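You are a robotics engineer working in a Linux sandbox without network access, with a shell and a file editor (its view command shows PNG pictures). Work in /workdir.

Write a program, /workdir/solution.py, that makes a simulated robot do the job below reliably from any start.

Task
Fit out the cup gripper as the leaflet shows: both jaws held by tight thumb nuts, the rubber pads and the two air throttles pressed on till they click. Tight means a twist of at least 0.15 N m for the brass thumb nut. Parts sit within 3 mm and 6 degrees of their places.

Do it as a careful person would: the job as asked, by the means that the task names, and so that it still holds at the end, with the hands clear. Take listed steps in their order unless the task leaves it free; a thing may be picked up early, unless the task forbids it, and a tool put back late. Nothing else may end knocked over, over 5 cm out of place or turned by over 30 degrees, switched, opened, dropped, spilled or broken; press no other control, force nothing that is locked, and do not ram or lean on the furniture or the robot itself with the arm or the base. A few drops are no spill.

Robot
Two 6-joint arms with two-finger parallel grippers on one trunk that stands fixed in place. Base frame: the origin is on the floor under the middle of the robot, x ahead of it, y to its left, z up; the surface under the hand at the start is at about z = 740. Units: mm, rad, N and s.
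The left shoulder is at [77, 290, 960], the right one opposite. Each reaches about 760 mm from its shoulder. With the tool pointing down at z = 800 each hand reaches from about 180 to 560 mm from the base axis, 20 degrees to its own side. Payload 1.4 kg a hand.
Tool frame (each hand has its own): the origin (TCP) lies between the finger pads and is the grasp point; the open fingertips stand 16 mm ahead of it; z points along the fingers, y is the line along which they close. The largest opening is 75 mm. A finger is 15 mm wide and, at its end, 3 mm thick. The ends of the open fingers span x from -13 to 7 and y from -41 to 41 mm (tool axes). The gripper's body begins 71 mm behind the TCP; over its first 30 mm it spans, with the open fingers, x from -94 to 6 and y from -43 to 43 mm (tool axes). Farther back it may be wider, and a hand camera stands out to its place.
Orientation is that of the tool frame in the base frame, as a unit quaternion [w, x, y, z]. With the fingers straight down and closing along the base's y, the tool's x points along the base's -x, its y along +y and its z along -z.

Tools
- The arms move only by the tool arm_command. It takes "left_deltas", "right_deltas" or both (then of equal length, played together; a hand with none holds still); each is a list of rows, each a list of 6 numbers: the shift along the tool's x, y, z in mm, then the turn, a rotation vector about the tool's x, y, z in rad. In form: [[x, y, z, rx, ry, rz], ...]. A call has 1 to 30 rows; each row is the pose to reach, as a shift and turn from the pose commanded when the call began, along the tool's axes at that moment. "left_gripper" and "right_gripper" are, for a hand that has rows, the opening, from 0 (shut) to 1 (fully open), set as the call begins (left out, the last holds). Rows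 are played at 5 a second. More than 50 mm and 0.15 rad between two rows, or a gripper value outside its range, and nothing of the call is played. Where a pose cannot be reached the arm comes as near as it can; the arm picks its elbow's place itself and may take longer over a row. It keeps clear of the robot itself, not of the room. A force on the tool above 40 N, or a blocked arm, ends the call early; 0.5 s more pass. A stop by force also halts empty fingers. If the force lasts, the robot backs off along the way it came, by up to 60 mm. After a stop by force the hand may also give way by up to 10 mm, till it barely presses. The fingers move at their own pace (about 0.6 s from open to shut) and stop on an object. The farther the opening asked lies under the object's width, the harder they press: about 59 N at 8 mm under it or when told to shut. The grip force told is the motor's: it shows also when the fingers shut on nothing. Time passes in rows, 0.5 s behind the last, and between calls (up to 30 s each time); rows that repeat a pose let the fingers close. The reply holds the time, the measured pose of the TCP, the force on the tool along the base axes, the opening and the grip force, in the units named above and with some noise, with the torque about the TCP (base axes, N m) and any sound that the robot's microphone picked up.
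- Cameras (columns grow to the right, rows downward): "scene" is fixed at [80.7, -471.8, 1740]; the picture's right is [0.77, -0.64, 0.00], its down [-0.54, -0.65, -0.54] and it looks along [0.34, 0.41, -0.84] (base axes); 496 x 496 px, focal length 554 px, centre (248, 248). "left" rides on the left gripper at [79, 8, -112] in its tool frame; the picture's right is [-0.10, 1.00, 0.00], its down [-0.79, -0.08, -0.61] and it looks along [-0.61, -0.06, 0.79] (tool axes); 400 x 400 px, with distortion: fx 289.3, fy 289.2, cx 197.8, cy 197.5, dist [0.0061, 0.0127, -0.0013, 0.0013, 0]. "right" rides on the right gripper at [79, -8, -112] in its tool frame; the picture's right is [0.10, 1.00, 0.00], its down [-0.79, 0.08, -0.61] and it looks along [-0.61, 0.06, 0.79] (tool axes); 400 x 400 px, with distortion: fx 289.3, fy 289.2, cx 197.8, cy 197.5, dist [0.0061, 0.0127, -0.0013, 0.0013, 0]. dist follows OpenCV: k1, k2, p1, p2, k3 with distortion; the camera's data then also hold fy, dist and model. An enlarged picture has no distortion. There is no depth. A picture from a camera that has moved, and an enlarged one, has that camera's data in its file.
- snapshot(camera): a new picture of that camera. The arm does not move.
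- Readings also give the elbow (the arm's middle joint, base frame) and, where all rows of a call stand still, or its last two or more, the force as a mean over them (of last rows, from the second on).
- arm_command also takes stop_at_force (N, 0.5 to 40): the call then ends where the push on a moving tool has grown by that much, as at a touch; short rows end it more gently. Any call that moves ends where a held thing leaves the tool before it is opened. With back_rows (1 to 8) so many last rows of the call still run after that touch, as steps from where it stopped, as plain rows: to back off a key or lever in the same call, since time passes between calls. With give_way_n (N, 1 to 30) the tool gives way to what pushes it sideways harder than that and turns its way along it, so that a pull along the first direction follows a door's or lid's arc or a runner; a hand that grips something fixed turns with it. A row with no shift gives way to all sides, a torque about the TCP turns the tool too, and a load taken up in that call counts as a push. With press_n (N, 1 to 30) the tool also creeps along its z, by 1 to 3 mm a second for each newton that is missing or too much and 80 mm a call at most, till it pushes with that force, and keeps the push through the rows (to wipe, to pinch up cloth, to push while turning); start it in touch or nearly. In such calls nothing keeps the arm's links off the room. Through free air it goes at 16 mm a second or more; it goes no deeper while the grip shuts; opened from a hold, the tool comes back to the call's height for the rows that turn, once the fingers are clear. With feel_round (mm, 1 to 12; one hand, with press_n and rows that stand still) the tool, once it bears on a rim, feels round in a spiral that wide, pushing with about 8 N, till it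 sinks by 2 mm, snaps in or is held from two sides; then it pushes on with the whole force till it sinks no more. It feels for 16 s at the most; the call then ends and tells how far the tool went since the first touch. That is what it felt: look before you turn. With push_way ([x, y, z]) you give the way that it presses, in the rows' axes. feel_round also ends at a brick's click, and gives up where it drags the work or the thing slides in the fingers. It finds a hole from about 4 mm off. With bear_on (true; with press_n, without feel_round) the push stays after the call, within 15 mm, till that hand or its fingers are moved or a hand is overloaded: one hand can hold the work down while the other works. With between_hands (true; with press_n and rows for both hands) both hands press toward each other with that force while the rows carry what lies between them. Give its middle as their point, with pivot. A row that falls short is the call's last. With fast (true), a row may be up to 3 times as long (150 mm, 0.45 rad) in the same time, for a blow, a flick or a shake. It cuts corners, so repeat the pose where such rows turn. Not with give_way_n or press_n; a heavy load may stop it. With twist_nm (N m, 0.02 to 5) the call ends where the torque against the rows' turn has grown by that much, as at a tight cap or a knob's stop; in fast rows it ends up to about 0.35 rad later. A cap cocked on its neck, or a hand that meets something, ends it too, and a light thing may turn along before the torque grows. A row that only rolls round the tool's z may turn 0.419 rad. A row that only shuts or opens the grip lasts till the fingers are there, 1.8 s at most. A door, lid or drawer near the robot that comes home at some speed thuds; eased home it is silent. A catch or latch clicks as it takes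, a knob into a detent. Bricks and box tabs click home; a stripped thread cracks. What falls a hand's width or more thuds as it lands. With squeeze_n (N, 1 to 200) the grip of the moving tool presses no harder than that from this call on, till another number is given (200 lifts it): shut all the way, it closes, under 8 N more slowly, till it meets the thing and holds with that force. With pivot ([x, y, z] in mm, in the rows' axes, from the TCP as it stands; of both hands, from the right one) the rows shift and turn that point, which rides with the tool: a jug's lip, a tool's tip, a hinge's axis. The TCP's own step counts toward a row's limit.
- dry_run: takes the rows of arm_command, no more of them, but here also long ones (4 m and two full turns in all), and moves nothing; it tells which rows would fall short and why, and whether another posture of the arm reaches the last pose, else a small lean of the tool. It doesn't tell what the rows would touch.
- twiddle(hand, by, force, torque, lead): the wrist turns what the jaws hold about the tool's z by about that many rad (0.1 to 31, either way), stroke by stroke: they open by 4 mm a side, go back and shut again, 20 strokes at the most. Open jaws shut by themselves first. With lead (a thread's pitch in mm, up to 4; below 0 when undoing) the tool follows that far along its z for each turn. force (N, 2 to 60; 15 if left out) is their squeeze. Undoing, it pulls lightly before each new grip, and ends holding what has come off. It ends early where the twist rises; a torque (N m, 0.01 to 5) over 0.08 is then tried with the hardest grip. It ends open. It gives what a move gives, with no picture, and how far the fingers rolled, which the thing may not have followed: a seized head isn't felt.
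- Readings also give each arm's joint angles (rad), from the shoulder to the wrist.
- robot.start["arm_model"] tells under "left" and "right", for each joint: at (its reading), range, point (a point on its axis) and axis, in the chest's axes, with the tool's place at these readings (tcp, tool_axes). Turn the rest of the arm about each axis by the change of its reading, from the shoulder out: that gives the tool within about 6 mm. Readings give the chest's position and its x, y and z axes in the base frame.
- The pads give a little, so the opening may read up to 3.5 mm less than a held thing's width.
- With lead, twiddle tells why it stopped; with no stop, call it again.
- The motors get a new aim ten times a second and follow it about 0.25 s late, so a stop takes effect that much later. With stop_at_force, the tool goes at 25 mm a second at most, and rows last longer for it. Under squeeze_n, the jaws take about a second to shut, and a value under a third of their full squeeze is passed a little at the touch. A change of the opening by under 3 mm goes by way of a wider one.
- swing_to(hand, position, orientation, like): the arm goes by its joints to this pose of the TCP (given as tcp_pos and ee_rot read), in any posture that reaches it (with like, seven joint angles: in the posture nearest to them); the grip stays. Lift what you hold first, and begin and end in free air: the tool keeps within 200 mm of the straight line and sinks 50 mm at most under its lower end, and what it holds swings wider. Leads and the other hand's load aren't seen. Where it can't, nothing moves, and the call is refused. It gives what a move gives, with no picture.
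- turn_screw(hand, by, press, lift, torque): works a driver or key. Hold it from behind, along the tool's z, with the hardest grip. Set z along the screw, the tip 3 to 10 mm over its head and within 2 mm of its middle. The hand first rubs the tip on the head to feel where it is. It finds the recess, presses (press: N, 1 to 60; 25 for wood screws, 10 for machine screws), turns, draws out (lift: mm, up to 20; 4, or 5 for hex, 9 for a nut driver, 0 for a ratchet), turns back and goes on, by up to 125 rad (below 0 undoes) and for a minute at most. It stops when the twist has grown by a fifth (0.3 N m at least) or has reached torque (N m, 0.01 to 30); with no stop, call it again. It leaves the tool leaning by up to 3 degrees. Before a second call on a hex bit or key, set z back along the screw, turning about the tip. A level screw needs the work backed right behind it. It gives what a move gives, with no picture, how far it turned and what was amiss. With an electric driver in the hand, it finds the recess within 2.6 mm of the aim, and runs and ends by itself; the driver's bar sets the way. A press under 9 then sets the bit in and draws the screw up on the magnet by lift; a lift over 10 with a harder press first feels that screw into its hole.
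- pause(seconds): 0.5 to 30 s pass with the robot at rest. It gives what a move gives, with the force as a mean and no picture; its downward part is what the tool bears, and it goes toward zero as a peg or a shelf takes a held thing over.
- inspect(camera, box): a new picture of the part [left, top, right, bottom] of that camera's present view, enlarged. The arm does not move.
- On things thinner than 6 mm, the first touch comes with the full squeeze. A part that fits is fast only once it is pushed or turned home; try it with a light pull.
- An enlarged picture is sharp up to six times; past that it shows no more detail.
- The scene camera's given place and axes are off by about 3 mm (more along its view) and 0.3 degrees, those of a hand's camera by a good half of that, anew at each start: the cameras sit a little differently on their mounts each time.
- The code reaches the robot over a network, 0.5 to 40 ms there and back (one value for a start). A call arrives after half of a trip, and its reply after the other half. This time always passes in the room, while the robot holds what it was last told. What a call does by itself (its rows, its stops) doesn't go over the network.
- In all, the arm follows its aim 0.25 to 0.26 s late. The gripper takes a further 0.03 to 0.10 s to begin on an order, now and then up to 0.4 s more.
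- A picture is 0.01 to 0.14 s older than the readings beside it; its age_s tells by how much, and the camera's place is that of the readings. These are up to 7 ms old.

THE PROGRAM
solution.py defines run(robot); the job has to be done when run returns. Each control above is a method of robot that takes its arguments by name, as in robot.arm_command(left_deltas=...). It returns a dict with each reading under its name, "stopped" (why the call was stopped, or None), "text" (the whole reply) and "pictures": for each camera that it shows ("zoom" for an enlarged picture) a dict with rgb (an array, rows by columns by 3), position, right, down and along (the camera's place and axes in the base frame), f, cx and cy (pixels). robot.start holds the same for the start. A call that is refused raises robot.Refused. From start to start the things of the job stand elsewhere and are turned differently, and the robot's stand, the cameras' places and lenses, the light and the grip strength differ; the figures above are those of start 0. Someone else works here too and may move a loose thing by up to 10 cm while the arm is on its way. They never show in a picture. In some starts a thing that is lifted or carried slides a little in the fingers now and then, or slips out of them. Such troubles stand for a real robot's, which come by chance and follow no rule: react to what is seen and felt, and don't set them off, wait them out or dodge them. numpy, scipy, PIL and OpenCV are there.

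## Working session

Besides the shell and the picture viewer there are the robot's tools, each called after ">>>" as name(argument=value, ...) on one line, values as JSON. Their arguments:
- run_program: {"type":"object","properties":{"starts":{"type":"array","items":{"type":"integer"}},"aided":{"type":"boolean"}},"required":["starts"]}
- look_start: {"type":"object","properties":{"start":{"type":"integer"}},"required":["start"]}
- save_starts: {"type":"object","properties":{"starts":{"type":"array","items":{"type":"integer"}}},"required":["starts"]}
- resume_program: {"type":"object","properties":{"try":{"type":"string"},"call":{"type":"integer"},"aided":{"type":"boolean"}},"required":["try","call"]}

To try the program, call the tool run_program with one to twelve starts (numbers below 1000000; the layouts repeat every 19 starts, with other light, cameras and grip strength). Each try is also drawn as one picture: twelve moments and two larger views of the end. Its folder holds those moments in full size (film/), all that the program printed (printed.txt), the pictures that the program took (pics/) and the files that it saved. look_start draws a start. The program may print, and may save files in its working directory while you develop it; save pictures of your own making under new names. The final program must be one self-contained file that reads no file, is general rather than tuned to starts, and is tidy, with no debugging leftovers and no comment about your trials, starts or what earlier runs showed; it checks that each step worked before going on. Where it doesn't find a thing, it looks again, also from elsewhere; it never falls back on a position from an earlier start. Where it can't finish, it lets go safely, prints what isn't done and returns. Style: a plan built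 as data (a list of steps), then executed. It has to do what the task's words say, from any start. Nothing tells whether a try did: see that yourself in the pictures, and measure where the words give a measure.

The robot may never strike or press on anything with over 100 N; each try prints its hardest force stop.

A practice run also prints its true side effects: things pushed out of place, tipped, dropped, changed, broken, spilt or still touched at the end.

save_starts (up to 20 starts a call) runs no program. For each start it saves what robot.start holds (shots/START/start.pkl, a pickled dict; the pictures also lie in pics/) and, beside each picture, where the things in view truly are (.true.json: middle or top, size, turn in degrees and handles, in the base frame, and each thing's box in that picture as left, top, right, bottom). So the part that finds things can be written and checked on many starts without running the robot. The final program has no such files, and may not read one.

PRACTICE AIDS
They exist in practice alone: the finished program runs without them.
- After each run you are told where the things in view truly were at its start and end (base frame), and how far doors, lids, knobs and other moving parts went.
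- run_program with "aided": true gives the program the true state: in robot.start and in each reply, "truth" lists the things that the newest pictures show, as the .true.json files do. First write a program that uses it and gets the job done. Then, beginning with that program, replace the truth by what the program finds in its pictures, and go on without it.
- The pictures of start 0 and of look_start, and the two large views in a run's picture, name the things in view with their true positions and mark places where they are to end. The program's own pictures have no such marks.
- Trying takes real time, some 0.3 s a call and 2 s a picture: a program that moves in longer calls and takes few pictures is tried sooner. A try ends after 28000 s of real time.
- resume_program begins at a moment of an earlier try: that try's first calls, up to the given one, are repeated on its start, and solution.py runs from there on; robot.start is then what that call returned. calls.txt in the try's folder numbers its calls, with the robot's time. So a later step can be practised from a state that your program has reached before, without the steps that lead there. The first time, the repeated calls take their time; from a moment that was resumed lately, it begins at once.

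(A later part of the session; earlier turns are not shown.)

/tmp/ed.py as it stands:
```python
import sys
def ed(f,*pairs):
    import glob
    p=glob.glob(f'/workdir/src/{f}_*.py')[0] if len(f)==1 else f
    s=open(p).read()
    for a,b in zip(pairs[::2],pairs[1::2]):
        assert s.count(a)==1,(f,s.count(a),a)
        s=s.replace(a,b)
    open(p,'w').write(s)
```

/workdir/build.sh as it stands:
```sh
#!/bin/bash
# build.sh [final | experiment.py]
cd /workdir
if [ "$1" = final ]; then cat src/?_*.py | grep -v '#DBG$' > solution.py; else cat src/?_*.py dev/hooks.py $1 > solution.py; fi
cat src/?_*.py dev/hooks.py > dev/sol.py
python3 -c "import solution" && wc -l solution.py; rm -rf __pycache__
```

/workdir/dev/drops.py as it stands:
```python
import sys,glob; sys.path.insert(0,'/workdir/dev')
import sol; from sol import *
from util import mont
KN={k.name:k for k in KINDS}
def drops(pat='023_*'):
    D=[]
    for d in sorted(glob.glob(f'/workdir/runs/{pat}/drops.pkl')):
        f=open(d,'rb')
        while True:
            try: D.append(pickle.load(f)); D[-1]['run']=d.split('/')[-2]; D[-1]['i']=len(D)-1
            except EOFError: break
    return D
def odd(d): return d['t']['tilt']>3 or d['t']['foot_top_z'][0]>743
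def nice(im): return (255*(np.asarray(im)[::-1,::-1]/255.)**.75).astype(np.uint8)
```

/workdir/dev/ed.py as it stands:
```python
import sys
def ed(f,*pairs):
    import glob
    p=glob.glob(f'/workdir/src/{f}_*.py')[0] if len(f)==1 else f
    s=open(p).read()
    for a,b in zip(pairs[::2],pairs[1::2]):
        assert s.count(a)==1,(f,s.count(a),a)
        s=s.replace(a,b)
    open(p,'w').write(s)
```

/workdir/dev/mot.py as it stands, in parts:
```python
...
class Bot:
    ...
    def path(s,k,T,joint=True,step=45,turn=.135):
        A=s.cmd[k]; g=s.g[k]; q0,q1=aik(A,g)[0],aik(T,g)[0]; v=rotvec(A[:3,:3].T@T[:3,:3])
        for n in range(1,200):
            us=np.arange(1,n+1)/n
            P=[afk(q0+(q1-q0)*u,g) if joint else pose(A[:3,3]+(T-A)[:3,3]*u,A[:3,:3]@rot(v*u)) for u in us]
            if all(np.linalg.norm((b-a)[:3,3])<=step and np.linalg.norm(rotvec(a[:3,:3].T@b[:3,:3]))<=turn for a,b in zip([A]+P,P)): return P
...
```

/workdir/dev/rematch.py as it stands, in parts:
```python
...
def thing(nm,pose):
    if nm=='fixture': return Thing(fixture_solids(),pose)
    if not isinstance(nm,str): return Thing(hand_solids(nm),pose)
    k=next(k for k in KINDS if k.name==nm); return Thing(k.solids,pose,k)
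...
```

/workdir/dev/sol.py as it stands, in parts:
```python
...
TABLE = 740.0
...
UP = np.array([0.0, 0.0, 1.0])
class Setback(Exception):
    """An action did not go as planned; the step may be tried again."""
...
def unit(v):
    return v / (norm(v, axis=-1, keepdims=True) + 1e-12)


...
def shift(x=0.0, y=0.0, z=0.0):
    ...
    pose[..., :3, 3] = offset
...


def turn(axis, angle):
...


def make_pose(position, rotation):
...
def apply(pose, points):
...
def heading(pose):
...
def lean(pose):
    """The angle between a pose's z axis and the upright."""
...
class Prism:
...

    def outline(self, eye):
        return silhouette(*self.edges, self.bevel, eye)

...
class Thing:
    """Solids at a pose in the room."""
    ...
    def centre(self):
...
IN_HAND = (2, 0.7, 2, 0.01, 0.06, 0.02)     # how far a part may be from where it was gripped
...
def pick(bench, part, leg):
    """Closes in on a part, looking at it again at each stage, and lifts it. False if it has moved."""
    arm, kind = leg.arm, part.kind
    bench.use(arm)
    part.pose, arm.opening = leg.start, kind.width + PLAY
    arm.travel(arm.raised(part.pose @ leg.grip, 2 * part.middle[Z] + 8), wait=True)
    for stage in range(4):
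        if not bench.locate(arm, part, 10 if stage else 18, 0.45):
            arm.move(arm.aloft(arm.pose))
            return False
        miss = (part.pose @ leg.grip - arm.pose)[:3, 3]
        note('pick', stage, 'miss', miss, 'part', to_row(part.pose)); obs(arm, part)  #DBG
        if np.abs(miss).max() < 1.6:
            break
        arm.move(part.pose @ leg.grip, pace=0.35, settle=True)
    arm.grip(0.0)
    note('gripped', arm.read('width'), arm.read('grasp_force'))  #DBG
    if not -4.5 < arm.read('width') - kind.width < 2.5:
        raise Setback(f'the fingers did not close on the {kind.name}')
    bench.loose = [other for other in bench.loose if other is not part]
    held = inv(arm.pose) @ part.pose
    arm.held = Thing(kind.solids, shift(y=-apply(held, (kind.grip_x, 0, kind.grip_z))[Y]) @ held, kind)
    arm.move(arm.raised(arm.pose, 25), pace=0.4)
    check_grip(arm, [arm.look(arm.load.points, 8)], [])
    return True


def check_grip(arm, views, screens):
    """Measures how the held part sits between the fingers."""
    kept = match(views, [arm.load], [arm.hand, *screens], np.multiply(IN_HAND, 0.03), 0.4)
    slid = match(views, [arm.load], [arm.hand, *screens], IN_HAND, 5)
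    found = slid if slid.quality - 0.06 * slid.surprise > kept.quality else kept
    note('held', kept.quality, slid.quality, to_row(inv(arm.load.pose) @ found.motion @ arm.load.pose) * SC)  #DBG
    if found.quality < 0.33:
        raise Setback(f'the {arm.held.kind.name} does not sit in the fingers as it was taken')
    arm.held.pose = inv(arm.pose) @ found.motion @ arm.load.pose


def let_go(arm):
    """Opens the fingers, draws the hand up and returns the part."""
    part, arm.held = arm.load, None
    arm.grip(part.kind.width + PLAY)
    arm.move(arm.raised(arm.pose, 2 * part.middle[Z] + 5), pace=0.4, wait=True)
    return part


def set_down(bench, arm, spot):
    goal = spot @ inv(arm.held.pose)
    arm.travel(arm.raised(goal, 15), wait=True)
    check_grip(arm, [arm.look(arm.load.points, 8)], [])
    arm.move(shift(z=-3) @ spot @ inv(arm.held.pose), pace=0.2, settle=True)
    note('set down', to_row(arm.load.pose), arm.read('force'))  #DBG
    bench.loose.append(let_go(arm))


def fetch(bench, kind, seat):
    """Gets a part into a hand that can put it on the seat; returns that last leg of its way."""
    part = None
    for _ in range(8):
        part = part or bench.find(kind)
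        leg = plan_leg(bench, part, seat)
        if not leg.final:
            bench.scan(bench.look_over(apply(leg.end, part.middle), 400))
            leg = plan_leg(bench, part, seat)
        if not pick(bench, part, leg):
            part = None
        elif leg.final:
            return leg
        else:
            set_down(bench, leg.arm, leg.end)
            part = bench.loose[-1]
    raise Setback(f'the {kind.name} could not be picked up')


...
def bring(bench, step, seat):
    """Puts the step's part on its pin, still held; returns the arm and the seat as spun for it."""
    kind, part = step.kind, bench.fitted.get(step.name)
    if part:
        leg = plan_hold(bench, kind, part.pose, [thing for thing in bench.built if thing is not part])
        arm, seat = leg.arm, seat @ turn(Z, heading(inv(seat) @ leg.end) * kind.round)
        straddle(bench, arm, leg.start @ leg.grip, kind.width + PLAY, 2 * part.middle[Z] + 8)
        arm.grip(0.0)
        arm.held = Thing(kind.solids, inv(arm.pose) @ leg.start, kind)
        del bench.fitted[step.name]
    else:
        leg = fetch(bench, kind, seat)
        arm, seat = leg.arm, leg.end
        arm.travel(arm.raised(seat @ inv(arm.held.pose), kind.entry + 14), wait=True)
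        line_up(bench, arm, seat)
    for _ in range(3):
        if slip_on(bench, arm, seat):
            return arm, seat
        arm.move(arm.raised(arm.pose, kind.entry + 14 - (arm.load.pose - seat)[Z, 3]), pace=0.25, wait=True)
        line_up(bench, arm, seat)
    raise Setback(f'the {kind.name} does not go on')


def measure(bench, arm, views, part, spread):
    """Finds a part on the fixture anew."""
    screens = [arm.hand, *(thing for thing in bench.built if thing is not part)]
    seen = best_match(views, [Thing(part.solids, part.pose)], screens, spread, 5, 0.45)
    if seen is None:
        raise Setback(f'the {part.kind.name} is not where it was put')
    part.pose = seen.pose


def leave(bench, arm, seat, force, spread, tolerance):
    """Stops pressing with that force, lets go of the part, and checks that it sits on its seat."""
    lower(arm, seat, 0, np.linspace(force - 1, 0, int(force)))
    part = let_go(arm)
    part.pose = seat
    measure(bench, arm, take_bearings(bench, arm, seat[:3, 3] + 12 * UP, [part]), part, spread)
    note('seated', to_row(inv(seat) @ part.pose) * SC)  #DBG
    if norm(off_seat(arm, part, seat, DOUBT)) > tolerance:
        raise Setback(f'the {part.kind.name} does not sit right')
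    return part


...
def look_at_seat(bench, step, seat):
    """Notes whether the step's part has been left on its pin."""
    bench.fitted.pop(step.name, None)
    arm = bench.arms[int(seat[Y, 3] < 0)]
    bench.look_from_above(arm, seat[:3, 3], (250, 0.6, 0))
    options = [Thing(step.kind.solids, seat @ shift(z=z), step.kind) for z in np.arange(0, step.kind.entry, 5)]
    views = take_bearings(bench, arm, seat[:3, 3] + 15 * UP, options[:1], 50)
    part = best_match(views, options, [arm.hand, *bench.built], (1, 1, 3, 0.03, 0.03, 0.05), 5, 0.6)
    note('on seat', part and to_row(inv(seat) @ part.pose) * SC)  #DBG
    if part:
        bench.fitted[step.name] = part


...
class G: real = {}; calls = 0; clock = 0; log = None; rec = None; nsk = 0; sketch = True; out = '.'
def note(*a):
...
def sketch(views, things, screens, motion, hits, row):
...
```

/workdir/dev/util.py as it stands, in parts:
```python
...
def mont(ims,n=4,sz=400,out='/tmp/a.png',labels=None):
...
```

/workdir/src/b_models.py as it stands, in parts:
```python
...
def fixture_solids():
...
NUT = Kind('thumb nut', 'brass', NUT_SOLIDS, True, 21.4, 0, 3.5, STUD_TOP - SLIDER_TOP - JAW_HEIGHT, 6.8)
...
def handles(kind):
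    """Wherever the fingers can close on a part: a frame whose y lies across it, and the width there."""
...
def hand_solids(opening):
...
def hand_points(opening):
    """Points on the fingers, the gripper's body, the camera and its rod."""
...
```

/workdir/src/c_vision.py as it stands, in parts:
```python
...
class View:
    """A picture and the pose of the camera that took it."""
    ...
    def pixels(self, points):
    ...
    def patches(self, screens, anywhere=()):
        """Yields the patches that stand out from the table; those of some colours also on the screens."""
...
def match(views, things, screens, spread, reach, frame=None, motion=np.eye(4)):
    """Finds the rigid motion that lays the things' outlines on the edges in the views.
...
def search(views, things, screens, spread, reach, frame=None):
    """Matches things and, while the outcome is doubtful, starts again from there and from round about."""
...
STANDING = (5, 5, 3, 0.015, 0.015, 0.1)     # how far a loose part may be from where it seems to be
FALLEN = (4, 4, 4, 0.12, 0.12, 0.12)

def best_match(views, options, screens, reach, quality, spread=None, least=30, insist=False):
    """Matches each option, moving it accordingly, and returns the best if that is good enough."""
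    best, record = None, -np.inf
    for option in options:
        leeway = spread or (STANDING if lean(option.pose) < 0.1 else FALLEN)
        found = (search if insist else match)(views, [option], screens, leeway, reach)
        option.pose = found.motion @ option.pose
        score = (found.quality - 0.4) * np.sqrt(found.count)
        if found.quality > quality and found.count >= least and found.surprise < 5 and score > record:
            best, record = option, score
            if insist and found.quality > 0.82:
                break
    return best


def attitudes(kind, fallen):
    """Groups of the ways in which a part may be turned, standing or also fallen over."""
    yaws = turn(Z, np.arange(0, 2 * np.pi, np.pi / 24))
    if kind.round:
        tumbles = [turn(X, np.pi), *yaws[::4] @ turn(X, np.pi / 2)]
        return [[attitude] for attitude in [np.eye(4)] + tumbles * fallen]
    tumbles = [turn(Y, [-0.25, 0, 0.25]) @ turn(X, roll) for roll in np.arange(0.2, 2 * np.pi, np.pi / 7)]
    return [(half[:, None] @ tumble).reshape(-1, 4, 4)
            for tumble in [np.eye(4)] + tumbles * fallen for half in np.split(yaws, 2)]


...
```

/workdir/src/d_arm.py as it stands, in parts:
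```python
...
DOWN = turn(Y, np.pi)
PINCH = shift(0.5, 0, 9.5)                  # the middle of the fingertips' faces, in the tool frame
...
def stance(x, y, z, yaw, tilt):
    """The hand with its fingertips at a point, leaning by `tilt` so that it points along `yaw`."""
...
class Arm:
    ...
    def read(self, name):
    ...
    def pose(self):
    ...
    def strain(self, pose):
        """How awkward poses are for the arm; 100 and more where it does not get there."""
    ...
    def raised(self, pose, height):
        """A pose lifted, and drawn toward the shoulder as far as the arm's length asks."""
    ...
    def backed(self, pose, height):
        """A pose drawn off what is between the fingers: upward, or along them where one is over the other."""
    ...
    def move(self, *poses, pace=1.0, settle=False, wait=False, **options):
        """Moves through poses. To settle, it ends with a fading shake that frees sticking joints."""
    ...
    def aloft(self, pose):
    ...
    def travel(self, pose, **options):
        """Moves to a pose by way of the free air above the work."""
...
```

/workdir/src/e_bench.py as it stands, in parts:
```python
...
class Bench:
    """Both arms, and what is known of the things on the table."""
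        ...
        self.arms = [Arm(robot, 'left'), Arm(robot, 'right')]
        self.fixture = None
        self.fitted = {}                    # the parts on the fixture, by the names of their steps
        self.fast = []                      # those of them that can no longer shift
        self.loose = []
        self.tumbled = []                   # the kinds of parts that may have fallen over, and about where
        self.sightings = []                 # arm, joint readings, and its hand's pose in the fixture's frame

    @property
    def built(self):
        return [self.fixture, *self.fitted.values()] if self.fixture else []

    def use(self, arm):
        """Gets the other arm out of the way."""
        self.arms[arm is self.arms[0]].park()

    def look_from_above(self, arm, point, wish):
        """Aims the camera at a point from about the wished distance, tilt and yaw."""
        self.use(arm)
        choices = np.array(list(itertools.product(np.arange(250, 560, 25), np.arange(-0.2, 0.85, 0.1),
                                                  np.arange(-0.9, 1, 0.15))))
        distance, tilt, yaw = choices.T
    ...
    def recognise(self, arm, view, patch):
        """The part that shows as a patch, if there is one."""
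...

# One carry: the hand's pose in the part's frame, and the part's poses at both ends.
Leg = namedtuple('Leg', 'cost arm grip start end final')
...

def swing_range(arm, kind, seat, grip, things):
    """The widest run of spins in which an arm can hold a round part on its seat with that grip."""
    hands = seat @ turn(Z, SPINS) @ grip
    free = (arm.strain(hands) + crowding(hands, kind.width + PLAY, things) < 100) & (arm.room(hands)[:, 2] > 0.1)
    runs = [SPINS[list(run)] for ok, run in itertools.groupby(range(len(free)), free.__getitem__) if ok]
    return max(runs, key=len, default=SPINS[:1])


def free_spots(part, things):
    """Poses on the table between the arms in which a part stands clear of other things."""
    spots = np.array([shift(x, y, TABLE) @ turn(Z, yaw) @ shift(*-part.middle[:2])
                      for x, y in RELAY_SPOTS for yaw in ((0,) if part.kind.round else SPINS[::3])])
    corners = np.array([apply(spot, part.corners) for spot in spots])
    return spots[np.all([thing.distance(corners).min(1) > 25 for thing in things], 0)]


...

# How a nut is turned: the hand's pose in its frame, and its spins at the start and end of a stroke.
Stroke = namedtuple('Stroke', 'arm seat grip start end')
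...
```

```bash
cd /workdir/dev && cat > /tmp/e2.py <<'EOF'
import sys; sys.path.insert(0,'/workdir/dev')
from ed import ed
s = open('/workdir/src/c_vision.py').read()
a, b = s.index('def best_match('), s.index('def attitudes(')
s = s[:a] + '''def best_match(views, options, screens, reach, quality, spread=None, least=30, insist=False):
    """Moves each option to where it matches and sorts them, best first; returns the best that is good enough."""
    scores, good = {}, []
    for option in options:
        leeway = spread or (STANDING if lean(option.pose) < 0.1 else FALLEN)
        found = (search if insist else match)(views, [option], screens, leeway, reach)
        option.pose = found.motion @ option.pose
        scores[option] = (found.quality - 0.4) * np.sqrt(found.count)
        if found.quality > quality and found.count >= least and found.surprise < 5:
            good.append(option)
            if insist and found.quality > 0.82:
                break
    options.sort(key=lambda option: -scores.get(option, -np.inf))
    return max(good, key=scores.get, default=None)


def contest(views, options, screens, quality):
    """Matches options in rounds, the better ones going on; returns the winner if it is good enough."""
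    for reach in (6, 5, 3, 3, 2):
        best = best_match(views, options, screens, reach, quality)
        options = options[:1 + len(options) // 3]
    return best


''' + s[b:]
open('/workdir/src/c_vision.py','w').write(s)

s = open('/workdir/src/e_bench.py').read()
a, b = s.index("# One carry: the hand's"), s.index('def swing_range(')
s = s[:a] + '''# One carry: the hand's pose in the part's frame, the part's width there, and its poses at both ends.
Leg = namedtuple('Leg', 'cost arm grip width start end final')
TILTS = np.r_[-0.1:0.65:0.1, 0.66:1.01:0.0425]
SPINS = np.arange(-np.pi, np.pi, np.pi / 18)
RELAY_SPOTS = list(itertools.product(range(290, 471, 45), range(-200, 201, 50)))
RELAY_COST = 3.0
PLAY = 18.0                                 # how much wider than a part the fingers open
SIGHT_LINE = np.linspace((10, 0, -2), (70, 0, -98), 15)     # from a held part to the camera


def grips(kind):
    """The poses of the hand in a part's frame in which it can fit that part."""
    heights = kind.grip_z + 6.5 * (np.cos(TILTS) + np.abs(np.sin(TILTS)))
    return np.vstack([stance(kind.grip_x, 0, heights, yaw, TILTS) for yaw in ((0,) if kind.round else (0, np.pi))])


def clearance(points):
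    """The room that points of the hand need, as their places are less sure far from the fingertips."""
    return np.clip(0.04 * (8 - points[:, Z]), 0, 6)


def nearness(slack):
    return np.where(slack < 0, 100 - slack, 4 * np.exp(-np.abs(slack) / 5))


def crowding(poses, opening, things):
    """How much things are in the way of the hand and its camera in each pose; 100 and more at a touch."""
    local = hand_points(opening)
    points = np.vstack([local, SIGHT_LINE]) @ poses[:, :3, :3].transpose(0, 2, 1) + poses[:, None, :3, 3]
    cost = np.zeros(len(poses))
    for distance in (points[..., Z] - TABLE + 3, *(thing.distance(points) for thing in things)):
        of_hand, of_sight = np.split(distance, [len(local)], 1)
        cost += nearness((of_hand - clearance(local)).min(1)) + 4 * (of_sight.min(1) < 1)
    return cost


def effort(arm, hands, width, things):
    """The cost of having the hand in poses, open round that width; 100 and more where it cannot be."""
    cost = arm.strain(hands) + 20 * (1 + hands[..., Z, Z]) ** 2
    within = cost < 100
    cost[within] += crowding(hands[within], width + PLAY, things)
    return cost


def handling(arm, kind, poses, things):
    """For each of a part's poses and each grip: the cost, and the part's pose as best spun for it."""
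    spun = poses[:, None] @ turn(Z, SPINS if kind.round else np.zeros(1))
    cost = effort(arm, spun[:, :, None] @ grips(kind), kind.width, things)
    return cost.min(1), np.take_along_axis(spun, cost.argmin(1)[..., None, None], 1)


''' + s[b:]
a, b = s.index('def free_spots('), s.index('# How a nut is turned')
s = s[:a] + '''def free_spots(part, things, yaws=SPINS[::3]):
    """Poses on the table between the arms in which a part stands clear of other things."""
    spots = np.vstack([shift(x, y, TABLE) @ turn(Z, yaws) @ shift(*-part.middle[:2]) for x, y in RELAY_SPOTS])
    corners = np.array([apply(spot, part.corners) for spot in spots])
    return spots[np.all([thing.distance(corners).min(1) > 25 for thing in things], 0)]


def cheapest(legs, kind):
    leg = min(legs, key=lambda leg: leg.cost, default=None)
    if leg is None or leg.cost >= 100:
        raise Setback(f'no hand gets at the {kind.name}')
    note('leg', kind.name, np.array([l.cost for l in legs[:4]]), leg.cost, leg.arm.side, 'tilt', np.arccos(-leg.grip[2, 2]), 'at', (leg.grip @ PINCH)[:3, 3], leg.width, 'from', leg.start[:3, 3], heading(leg.start), lean(leg.start), 'to', leg.end[:3, 3], heading(leg.end), lean(leg.end), leg.final)  #DBG
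    return leg


def plan_hold(bench, kind, pose, things):
    """The best hold on a part that stays where it is."""
    legs = []
    for arm in bench.arms:
        (costs,), (spun,) = handling(arm, kind, pose[None], things)
        best = costs.argmin()
        legs.append(Leg(costs[best], arm, grips(kind)[best], kind.width, spun[best], spun[best], True))
    return cheapest(legs, kind)


def righting_legs(arm, part, things, spots, onward):
    """Carries that take a part by any handle and put it on a spot, as nearly upright as can be."""
    step = np.pi / 30
    ups = (turn(Y, step * np.arange(-10, 8))[:, None] @ turn(X, step * np.arange(-10, 11)) @ DOWN)[..., Z, :3]
    ups, options = ups.reshape(-1, 3), []   # the upright, in the tool frame, in which the hand may let go
    for handle, width in handles(part.kind):
        holds = handle @ turn(Y, step * np.arange(60)) @ inv(PINCH)
        costs = effort(arm, part.pose @ holds, width, [*things, part]) + 0.1 * (part.kind.width - width)
        points = hand_points(width + PLAY)
        floor = (ups @ points.T - clearance(points)).min(1)
        for grip, cost in zip(holds[costs < 100], costs[costs < 100]):
            up = ups @ grip[:3, :3].T
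            foot = (up @ part.corners.T).min(1)
            cost += 25 * np.arccos(up[:, Z].clip(-1, 1)) + 0.15 * (up @ part.middle - foot)
            total = cost + nearness(up @ grip[:3, 3] + floor - foot + 2) + 20 * (1 + ups[:, Z]) ** 2
            best = total.argmin()
            options.append((total[best], cost[best], grip, width, up[best], foot[best]))
    for _, cost, grip, width, up, foot in sorted(options, key=lambda option: option[0])[:25]:
        tip = Rotation.from_rotvec(unit(np.cross(up, UP)) * np.arccos(np.clip(up[Z], -1, 1)))
        ends = spots @ make_pose((*part.middle[:2], up @ part.middle - foot), tip) @ shift(*-part.middle)
        total = effort(arm, ends @ grip, width, things) + onward
        if total.min() < 100:
            yield Leg((cost + total.min()) / 3, arm, grip, width, part.pose, ends[total.argmin()], False)


def plan_leg(bench, part, seat):
    """The next carry toward a seat: straight there, or to a spot on the table for a new grip."""
    kind, things = part.kind, bench.built + [other for other in bench.loose if other is not part]
    part.pose = shift(z=max(0.0, TABLE - part.points[:, Z].min())) @ part.pose
    picks = {arm: handling(arm, kind, part.pose[None], things) for arm in bench.arms}
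    places = {arm: handling(arm, kind, seat[None], things) for arm in bench.arms}
    for arm, (index, grip) in itertools.product(bench.arms, enumerate(grips(kind)) if kind is NUT else ()):
        spins = swing_range(arm, kind, seat, grip, things)
        places[arm][0][0, index] += 3 / (np.ptp(spins) + 0.01)
        places[arm][1][0, index] = seat @ turn(Z, spins[-1])

    def best(arm, cost, ends, final):
        total = picks[arm][0] + cost
        end, grip = np.unravel_index(total.argmin(), total.shape)
        return Leg(total.min(), arm, grips(kind)[grip], kind.width, picks[arm][1][0, grip], ends[end, grip], final)

    legs = [best(arm, *places[arm], True) for arm in bench.arms]
    ideal = sum(min(cost.min() for cost, _ in table.values()) for table in (picks, places))
    if min(leg.cost for leg in legs) > min(ideal + RELAY_COST, 100):
        spots = free_spots(part, things, np.zeros(1) if kind.round else SPINS[::3])
        stops = {arm: handling(arm, kind, spots, things) for arm in bench.arms}
        onward = np.min([(stops[arm][0] + places[arm][0]).min(1) for arm in bench.arms], 0)
        onward = RELAY_COST + np.minimum(onward, 40 + onward / 20)
        legs += [best(arm, stops[arm][0] + onward[:, None], stops[arm][1], False) for arm in bench.arms]
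        if min(leg.cost for leg in legs) >= 100:
            spots, onward = (free_spots(part, things), 0) if kind.round else (spots, onward)
            legs = [leg for arm in bench.arms for leg in righting_legs(arm, part, things, spots, onward)]
    return cheapest(legs, kind)


''' + s[b:]
open('/workdir/src/e_bench.py','w').write(s)

ed('f', '''    part.pose, arm.opening = leg.start, kind.width + PLAY
    arm.travel(arm.raised(part.pose @ leg.grip, 2 * part.middle[Z] + 8), wait=True)
''', '''    part.pose, arm.opening = leg.start, leg.width + PLAY
    arm.travel(arm.backed(part.pose @ leg.grip, part.height + 8), wait=True)
''',
'''            arm.move(arm.aloft(arm.pose))
            return False''', '''            arm.move(arm.backed(arm.pose, 30))
            return False''',
'''arm.read('width') - kind.width < 2.5''', '''arm.read('width') - leg.width < 2.5''',
'''    arm.held = Thing(kind.solids, shift(y=-apply(held, (kind.grip_x, 0, kind.grip_z))[Y]) @ held, kind)
''', '''    arm.held, arm.span = Thing(kind.solids, shift(y=-(held @ leg.grip @ PINCH)[Y, 3]) @ held, kind), leg.width
''',
'''    kept = match(views, [arm.load], [arm.hand, *screens], np.multiply(IN_HAND, 0.03), 0.4)
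    slid = match(views, [arm.load], [arm.hand, *screens], IN_HAND, 5)
''', '''    kept = match(views, [arm.load], [arm.hand, *screens], np.multiply(IN_HAND, 0.03), 0.4, arm.pose @ PINCH)
    slid = match(views, [arm.load], [arm.hand, *screens], IN_HAND, 5, arm.pose @ PINCH)
''',
'''    if found.quality < 0.33:''', '''    if found.quality < 0.33 and found.count > 15:''',
'''    arm.grip(part.kind.width + PLAY)
    arm.move(arm.raised(arm.pose, 2 * part.middle[Z] + 5), pace=0.4, wait=True)
''', '''    arm.grip(arm.span + PLAY)
    arm.move(arm.backed(arm.pose, part.height + 5), pace=0.4, wait=True)
''',
'''def set_down(bench, arm, spot):
''', '''def set_down(bench, arm, spot):
    """Puts the held part on the table; returns it, unless it was left to tip over."""
''',
'''    bench.loose.append(let_go(arm))
''', '''    part = let_go(arm)
    if lean(part.pose) > 0.15:
        bench.tumbled.append((part.kind, part.centre))
        return None
    part.pose = shift(*part.centre[:2], TABLE) @ turn(Z, heading(part.pose)) @ shift(*-part.middle[:2])
    bench.loose.append(part)
    return part
''',
'''            set_down(bench, leg.arm, leg.end)
            part = bench.loose[-1]
''', '''            part = set_down(bench, leg.arm, leg.end)
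''',
'''        arm.held = Thing(kind.solids, inv(arm.pose) @ leg.start, kind)
''', '''        arm.held, arm.span = Thing(kind.solids, inv(arm.pose) @ leg.start, kind), kind.width
''',
'kind.width + PLAY, 2 * part.middle[Z] + 8)', 'kind.width + PLAY, part.height + 8)',
'[Thing(part.solids, part.pose)], screens, spread, 5, 0.45)', '[Thing(part.solids, part.pose)], screens, 5, 0.45, spread)',
'[arm.hand, *bench.built], (1, 1, 3, 0.03, 0.03, 0.05), 5, 0.6)', '[arm.hand, *bench.built], 5, 0.6, (1, 1, 3, 0.03, 0.03, 0.05))',
)
ed('a', '''    def outline(self, eye):
        """Outline points that show against''', '''    @property
    def height(self):
        return np.ptp(self.points[:, Z])

    def outline(self, eye):
        """Outline points that show against''')
EOF
python3 /tmp/e2.py; cd /workdir; ./build.sh; cat > /tmp/r4.py <<'EOF'
import sys; sys.path.insert(0,'/workdir/dev')
from drops import *
import time,shutil
G.out='/tmp'; G.sketch=False; shutil.rmtree('/tmp/sk',ignore_errors=True); sol.obs=lambda *a:0
D=drops(); sel=[d for d in D if re.search(sys.argv[1],d['kind']) and (odd(d) or len(sys.argv)>3)]; ims=[];lab=[]
for d in sel:
  for si in map(int,sys.argv[2]):
    sh=d['shots'][si]; kind=KN[d['kind']]; V=[View(p,sh['cam']) for p in sh['pics']]; c=np.array(d['t']['centre'])
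    class A:
        hand=Thing(hand_solids(75),sh['hand'])
        def look(points=None,m=0): return V[1] if points is not None and norm(points.mean(0)-c)<90 else V[0]
    b=Bench.__new__(Bench); b.fixture=Thing(fixture_solids(),d['fixture']); b.fitted={}; b.loose=[]; b.tumbled=[(kind,c)]; t0=time.time()
    S=[A.hand,b.fixture]
    P=[p for p in V[0].patches(S,[kind.colour]) if p.colour==kind.colour and len(p.pixels)>20 and norm(p.pixels-V[0].pixels(c),axis=1).min()<(14 if kind.round else 40)]
    R=[r for p in P if (r:=b.recognise(A,V[0],p))]
    if not R: print(d['i'],si,kind.name,'true',d['t']['tilt'],'NONE',[len(p.pixels) for p in P],apply(inv(d['fixture']),c).round()); ims.append(cv2.resize(nice(sh['pics'][1]['rgb']),(600,600))); lab.append(f"{d['i']}.{si} none")
    for r in R:
        m=match([V[1]],[r],S,np.multiply(FALLEN,.01),.7)
        print(d['i'],si,kind.name,'true',d['t']['tilt'],f'got {r.kind.name} {np.degrees(lean(r.pose)):.0f} q{m.quality:.2f} n{m.count}',(r.centre-c).round(),f'{time.time()-t0:.1f}s')
        G.sketch=True; G.calls=len(ims); sketch([V[1]],[r],S,np.eye(4),[],np.zeros(6)); G.sketch=False
        ims.append(cv2.imread(sorted(glob.glob('/tmp/sk/*'))[-1])[:,:,::-1]); lab.append(f"{d['i']}.{si}")
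mont(ims,6,266,labels=lab)
EOF
python3 /tmp/r4.py jaw 012
```

```text
1677 solution.py
8 0 right jaw true 90 got right jaw 91 q0.93 n165 [ 5. -5. -3.] 11.2s
8 1 right jaw true 90 got right jaw 90 q0.96 n163 [ 4. -7. -1.] 9.9s
8 2 right jaw true 90 got right jaw 90 q0.90 n163 [ 6. -8. -1.] 10.4s
9 0 left jaw true 173 got right jaw 90 q0.85 n150 [26. 10. -4.] 10.6s
9 1 left jaw true 173 got right jaw 90 q0.89 n150 [25.  9. -3.] 9.9s
9 2 left jaw true 173 got left jaw 173 q0.90 n153 [ 5. -6. -0.] 10.7s
47 0 right jaw true 21 got right jaw 21 q0.97 n163 [-5.  1. -4.] 10.1s
47 1 right jaw true 21 got right jaw 21 q0.99 n163 [-4.  2. -3.] 11.5s
47 2 right jaw true 21 got right jaw 21 q0.95 n163 [-4.  2. -2.] 9.9s
56 0 left jaw true 86 NONE [881, 169] [-62. -54.  72.]
56 1 left jaw true 86 got right jaw 93 q0.86 n83 [-73.  51. -34.] 8.6s
56 2 left jaw true 86 got left jaw 75 q0.63 n30 [ 59.  33. -40.] 19.2s
65 0 left jaw true 90 NONE [1244] [-142. -155.   16.]
65 1 left jaw true 90 got left jaw 89 q0.96 n161 [ 4. 10. -3.] 12.9s
65 2 left jaw true 90 NONE [459, 573] [-142. -155.   16.]
73 0 right jaw true 19 got right jaw 18 q0.93 n156 [ 4.  3. -6.] 13.6s
73 1 right jaw true 19 got right jaw 18 q0.93 n160 [ 3.  3. -4.] 14.1s
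73 2 right jaw true 19 got right jaw 19 q0.87 n163 [ 4.  4. -2.] 23.0s
73 2 right jaw true 19 got left jaw 141 q0.36 n115 [ 51. -89. -10.] 23.0s
```

```bash
cd /workdir && grep -n "def contest\|def righting_legs\|def recognise\|def backed\|def height" src/*.py
```

```text
src/a_geometry.py:199:    def height(self):
src/c_vision.py:218:def contest(views, options, screens, quality):
src/d_arm.py:120:    def backed(self, pose, height):
src/e_bench.py:118:    def recognise(self, arm, view, patch):
src/e_bench.py:250:def righting_legs(arm, part, things, spots, onward):
```

View /tmp/a.png

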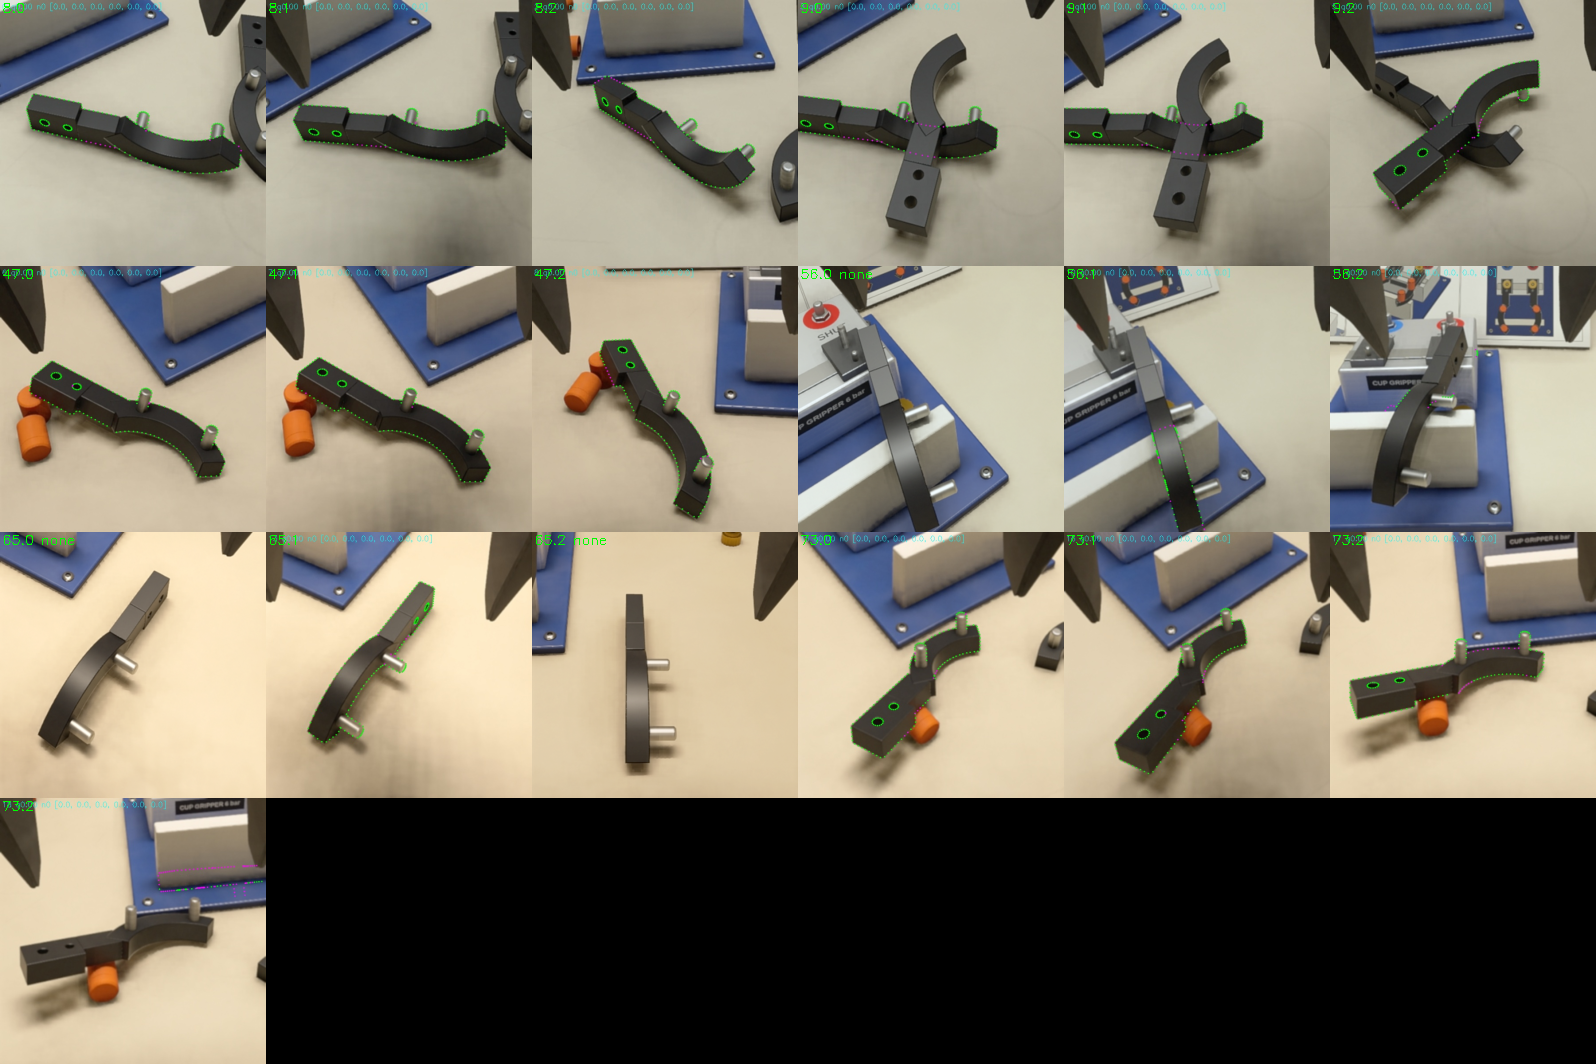

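```bash
cd /workdir/dev && cat > /tmp/e3.py <<'EOF'
import sys; sys.path.insert(0,'/workdir/dev')
from ed import ed
ed('c', '''        masks = {'orange': (warm > 0.5) & (yellow > 0.25), 'red': (warm > 0.4) & (yellow < 0.25),
                 'brass': (warm < 0.5) & (yellow > 0.35) & (yellow > 1.6 * warm), 'blue': yellow + warm < -0.55,
                 'dark': (green < -0.9) & (np.abs(warm) < 0.25) & (np.abs(yellow) < 0.25)}
        for colour, mask in masks.items():
''', '''        grey = (np.abs(warm) < 0.25) & (np.abs(yellow) < 0.25)
        masks = [('orange', (warm > 0.5) & (yellow > 0.25)), ('red', (warm > 0.4) & (yellow < 0.25)),
                 ('brass', (warm < 0.5) & (yellow > 0.35) & (yellow > 1.6 * warm)),
                 ('blue', yellow + warm < -0.55), ('dark', grey & (green < -0.9))]
        if 'dark' in anywhere:              # a fallen jaw may catch the light
            masks.append(('dark', grey & (green < np.where(beside, -0.4, -0.6))))
        for colour, mask in masks:
''',
'def contest(views, options, screens, quality):', 'def contest(views, options, screens, quality, least):',
'best = best_match(views, options, screens, reach, quality)', 'best = best_match(views, options, screens, reach, quality, least=least)')
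ed('e', '''        return part and contest([arm.look(part.points, 15)], options, screens, 0.6)
''', '''        demands = (0.6, 30) if part and part.kind.round else (0.76, 90)
        return part and contest([arm.look(part.points, 15)], options, screens, *demands)
''')
EOF
python3 /tmp/e3.py; cd ..; ./build.sh; (python3 /tmp/r4.py 'nut|pad|thr' 01 > /tmp/o2.txt &) ; sleep 1; python3 /tmp/r4.py jaw 012; cat /tmp/o2.txt
```

```text
1681 solution.py
8 0 right jaw true 90 got right jaw 91 q0.93 n165 [ 5. -5. -3.] 24.2s
8 0 right jaw true 90 got right jaw 91 q0.93 n165 [ 5. -5. -3.] 24.2s
8 1 right jaw true 90 got right jaw 90 q0.96 n163 [ 4. -7. -1.] 27.1s
8 1 right jaw true 90 got right jaw 90 q0.96 n163 [ 4. -7. -1.] 27.2s
8 2 right jaw true 90 got right jaw 90 q0.90 n163 [ 6. -8. -1.] 28.2s
8 2 right jaw true 90 got right jaw 90 q0.90 n163 [ 6. -8. -1.] 28.3s
9 0 left jaw true 173 got right jaw 90 q0.85 n150 [26. 10. -4.] 30.8s
9 0 left jaw true 173 got right jaw 90 q0.85 n150 [26. 10. -4.] 30.9s
9 1 left jaw true 173 got right jaw 90 q0.89 n150 [25.  9. -3.] 30.5s
9 1 left jaw true 173 got right jaw 90 q0.89 n150 [25.  9. -3.] 30.6s
9 2 left jaw true 173 got left jaw 173 q0.90 n153 [ 5. -6. -0.] 21.5s
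9 2 left jaw true 173 got left jaw 173 q0.90 n153 [ 5. -6. -0.] 21.6s
47 0 right jaw true 21 got right jaw 21 q0.97 n163 [-5.  1. -4.] 40.7s
47 0 right jaw true 21 got right jaw 21 q0.97 n163 [-5.  1. -4.] 40.7s
47 1 right jaw true 21 got right jaw 21 q0.99 n163 [-4.  2. -3.] 20.9s
47 1 right jaw true 21 got right jaw 21 q0.98 n163 [-4.  2. -3.] 20.9s
47 2 right jaw true 21 got right jaw 21 q0.95 n163 [-4.  2. -2.] 18.9s
47 2 right jaw true 21 got right jaw 21 q0.95 n163 [-4.  2. -2.] 18.9s
56 0 left jaw true 86 NONE [881, 169, 2332, 269] [-62. -54.  72.]
56 1 left jaw true 86 got right jaw 93 q0.86 n83 [-73.  51. -34.] 35.7s
56 2 left jaw true 86 NONE [3707, 8117] [-62. -54.  72.]
65 0 left jaw true 90 NONE [1244, 2244] [-142. -155.   16.]
65 1 left jaw true 90 got left jaw 89 q0.96 n161 [ 4. 10. -3.] 19.1s
65 2 left jaw true 90 got left jaw 90 q0.99 n139 [ 4. 11. -3.] 5.6s
73 0 right jaw true 19 got right jaw 18 q0.93 n156 [ 4.  3. -6.] 54.6s
73 0 right jaw true 19 got right jaw 18 q0.92 n156 [ 4.  3. -6.] 54.7s
73 1 right jaw true 19 got right jaw 18 q0.93 n160 [ 3.  3. -4.] 32.0s
73 1 right jaw true 19 got right jaw 18 q0.93 n160 [ 3.  3. -4.] 32.1s
73 2 right jaw true 19 got right jaw 19 q0.87 n163 [ 4.  4. -2.] 68.0s
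73 2 right jaw true 19 got right jaw 19 q0.87 n163 [ 4.  4. -2.] 68.1s
73 2 right jaw true 19 got right jaw 31 q0.75 n93 [ 28. -84.  63.] 68.1s
3 0 rubber pad true 90 got rubber pad 1 q0.98 n84 [-25.  11.  -2.] 1.0s
3 1 rubber pad true 90 got rubber pad 1 q0.89 n79 [-25.  12.  -0.] 0.7s
4 0 rubber pad true 88 got rubber pad 88 q1.00 n96 [ 8. -5. -5.] 0.7s
4 1 rubber pad true 88 got rubber pad 88 q1.00 n96 [ 8. -4. -4.] 0.6s
7 0 thumb nut true 90 NONE [] [-45.  39.  18.]
7 1 thumb nut true 90 NONE [] [-45.  39.  18.]
10 0 red throttle true 81 NONE [] [ 52. -11.  69.]
10 1 red throttle true 81 NONE [] [ 52. -11.  69.]
11 0 blue throttle true 90 got blue throttle 89 q0.81 n113 [ -4. -23.   2.] 2.5s
11 1 blue throttle true 90 got blue throttle 116 q0.89 n35 [ 86.  10. -59.] 2.3s
12 0 rubber pad true 90 got rubber pad 90 q1.00 n96 [ -1. -17.  -3.] 1.1s
12 1 rubber pad true 90 got rubber pad 91 q1.00 n96 [ -2. -14.  -2.] 1.0s
15 0 rubber pad true 0 NONE [172] [-36. -12.  20.]
15 1 rubber pad true 0 NONE [137] [-36. -12.  20.]
20 0 red throttle true 90 got red throttle 92 q0.81 n128 [ 8. 15. -3.] 1.5s
20 1 red throttle true 90 got red throttle 93 q0.83 n128 [ 8. 16. -1.] 1.6s
27 0 thumb nut true 90 got thumb nut 90 q0.91 n151 [ 5. 10. -2.] 1.6s
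27 1 thumb nut true 90 got thumb nut 90 q0.91 n151 [ 7.  9. -1.] 1.7s
29 0 red throttle true 90 got red throttle 91 q0.96 n121 [16.  3.  1.] 1.6s
29 1 red throttle true 90 got red throttle 91 q0.96 n125 [15.  1.  2.] 1.4s
30 0 blue throttle true 90 got blue throttle 92 q0.97 n124 [13.  1.  0.] 1.2s
30 1 blue throttle true 90 got blue throttle 92 q0.97 n125 [14.  1.  1.] 1.5s
36 0 thumb nut true 9 got thumb nut 7 q0.83 n161 [14.  3.  1.] 2.3s
36 1 thumb nut true 9 got thumb nut 7 q0.77 n160 [14.  3.  1.] 2.8s
42 0 rubber pad true 90 got rubber pad 91 q0.83 n96 [-4.  2. -6.] 1.0s
42 1 rubber pad true 90 got rubber pad 90 q0.83 n96 [-4.  3. -4.] 0.9s
44 0 rubber pad true 180 got rubber pad 179 q0.94 n136 [-5.  3. -1.] 0.6s
44 1 rubber pad true 180 got rubber pad 178 q0.97 n137 [-7.  5.  0.] 0.6s
53 0 rubber pad true 0 NONE [] [-51.  25.  20.]
53 1 rubber pad true 0 NONE [] [-51.  25.  20.]
55 0 thumb nut true 0 NONE [81] [-22. -67.  15.]
55 1 thumb nut true 0 got thumb nut 4 q0.67 n125 [ 4. 17. -3.] 1.5s
61 0 rubber pad true 0 got rubber pad 2 q0.98 n65 [-0. 13. -4.] 0.3s
61 1 rubber pad true 0 got rubber pad 2 q1.00 n69 [ 0. 15. -2.] 1.0s
63 0 thumb nut true 180 got thumb nut 179 q0.80 n169 [ 5. 14. -1.] 1.2s
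63 1 thumb nut true 180 got thumb nut 180 q0.88 n171 [ 5. 16.  1.] 1.8s
66 0 red throttle true 0 NONE [] [ 72. -42.  81.]
66 1 red throttle true 0 got red throttle 103 q0.08 n78 [ 82.  36. -72.] 1.4s
67 0 blue throttle true 18 NONE [] [72. 21. 85.]
67 1 blue throttle true 18 got blue throttle 90 q0.13 n71 [ 74.  59. -74.] 0.7s
69 0 rubber pad true 90 got rubber pad 90 q1.00 n96 [ 5.  3. -7.] 1.0s
69 1 rubber pad true 90 got rubber pad 90 q1.00 n96 [ 4.  5. -5.] 1.1s
70 0 rubber pad true 90 got rubber pad 90 q0.95 n96 [ 2.  9. -8.] 0.7s
70 1 rubber pad true 90 got rubber pad 90 q0.97 n96 [ 1.  8. -6.] 0.7s
72 0 thumb nut true 90 got thumb nut 91 q0.80 n171 [ 4.  8. -1.] 1.6s
72 1 thumb nut true 90 got thumb nut 91 q0.78 n171 [ 7.  9. -3.] 1.3s
```

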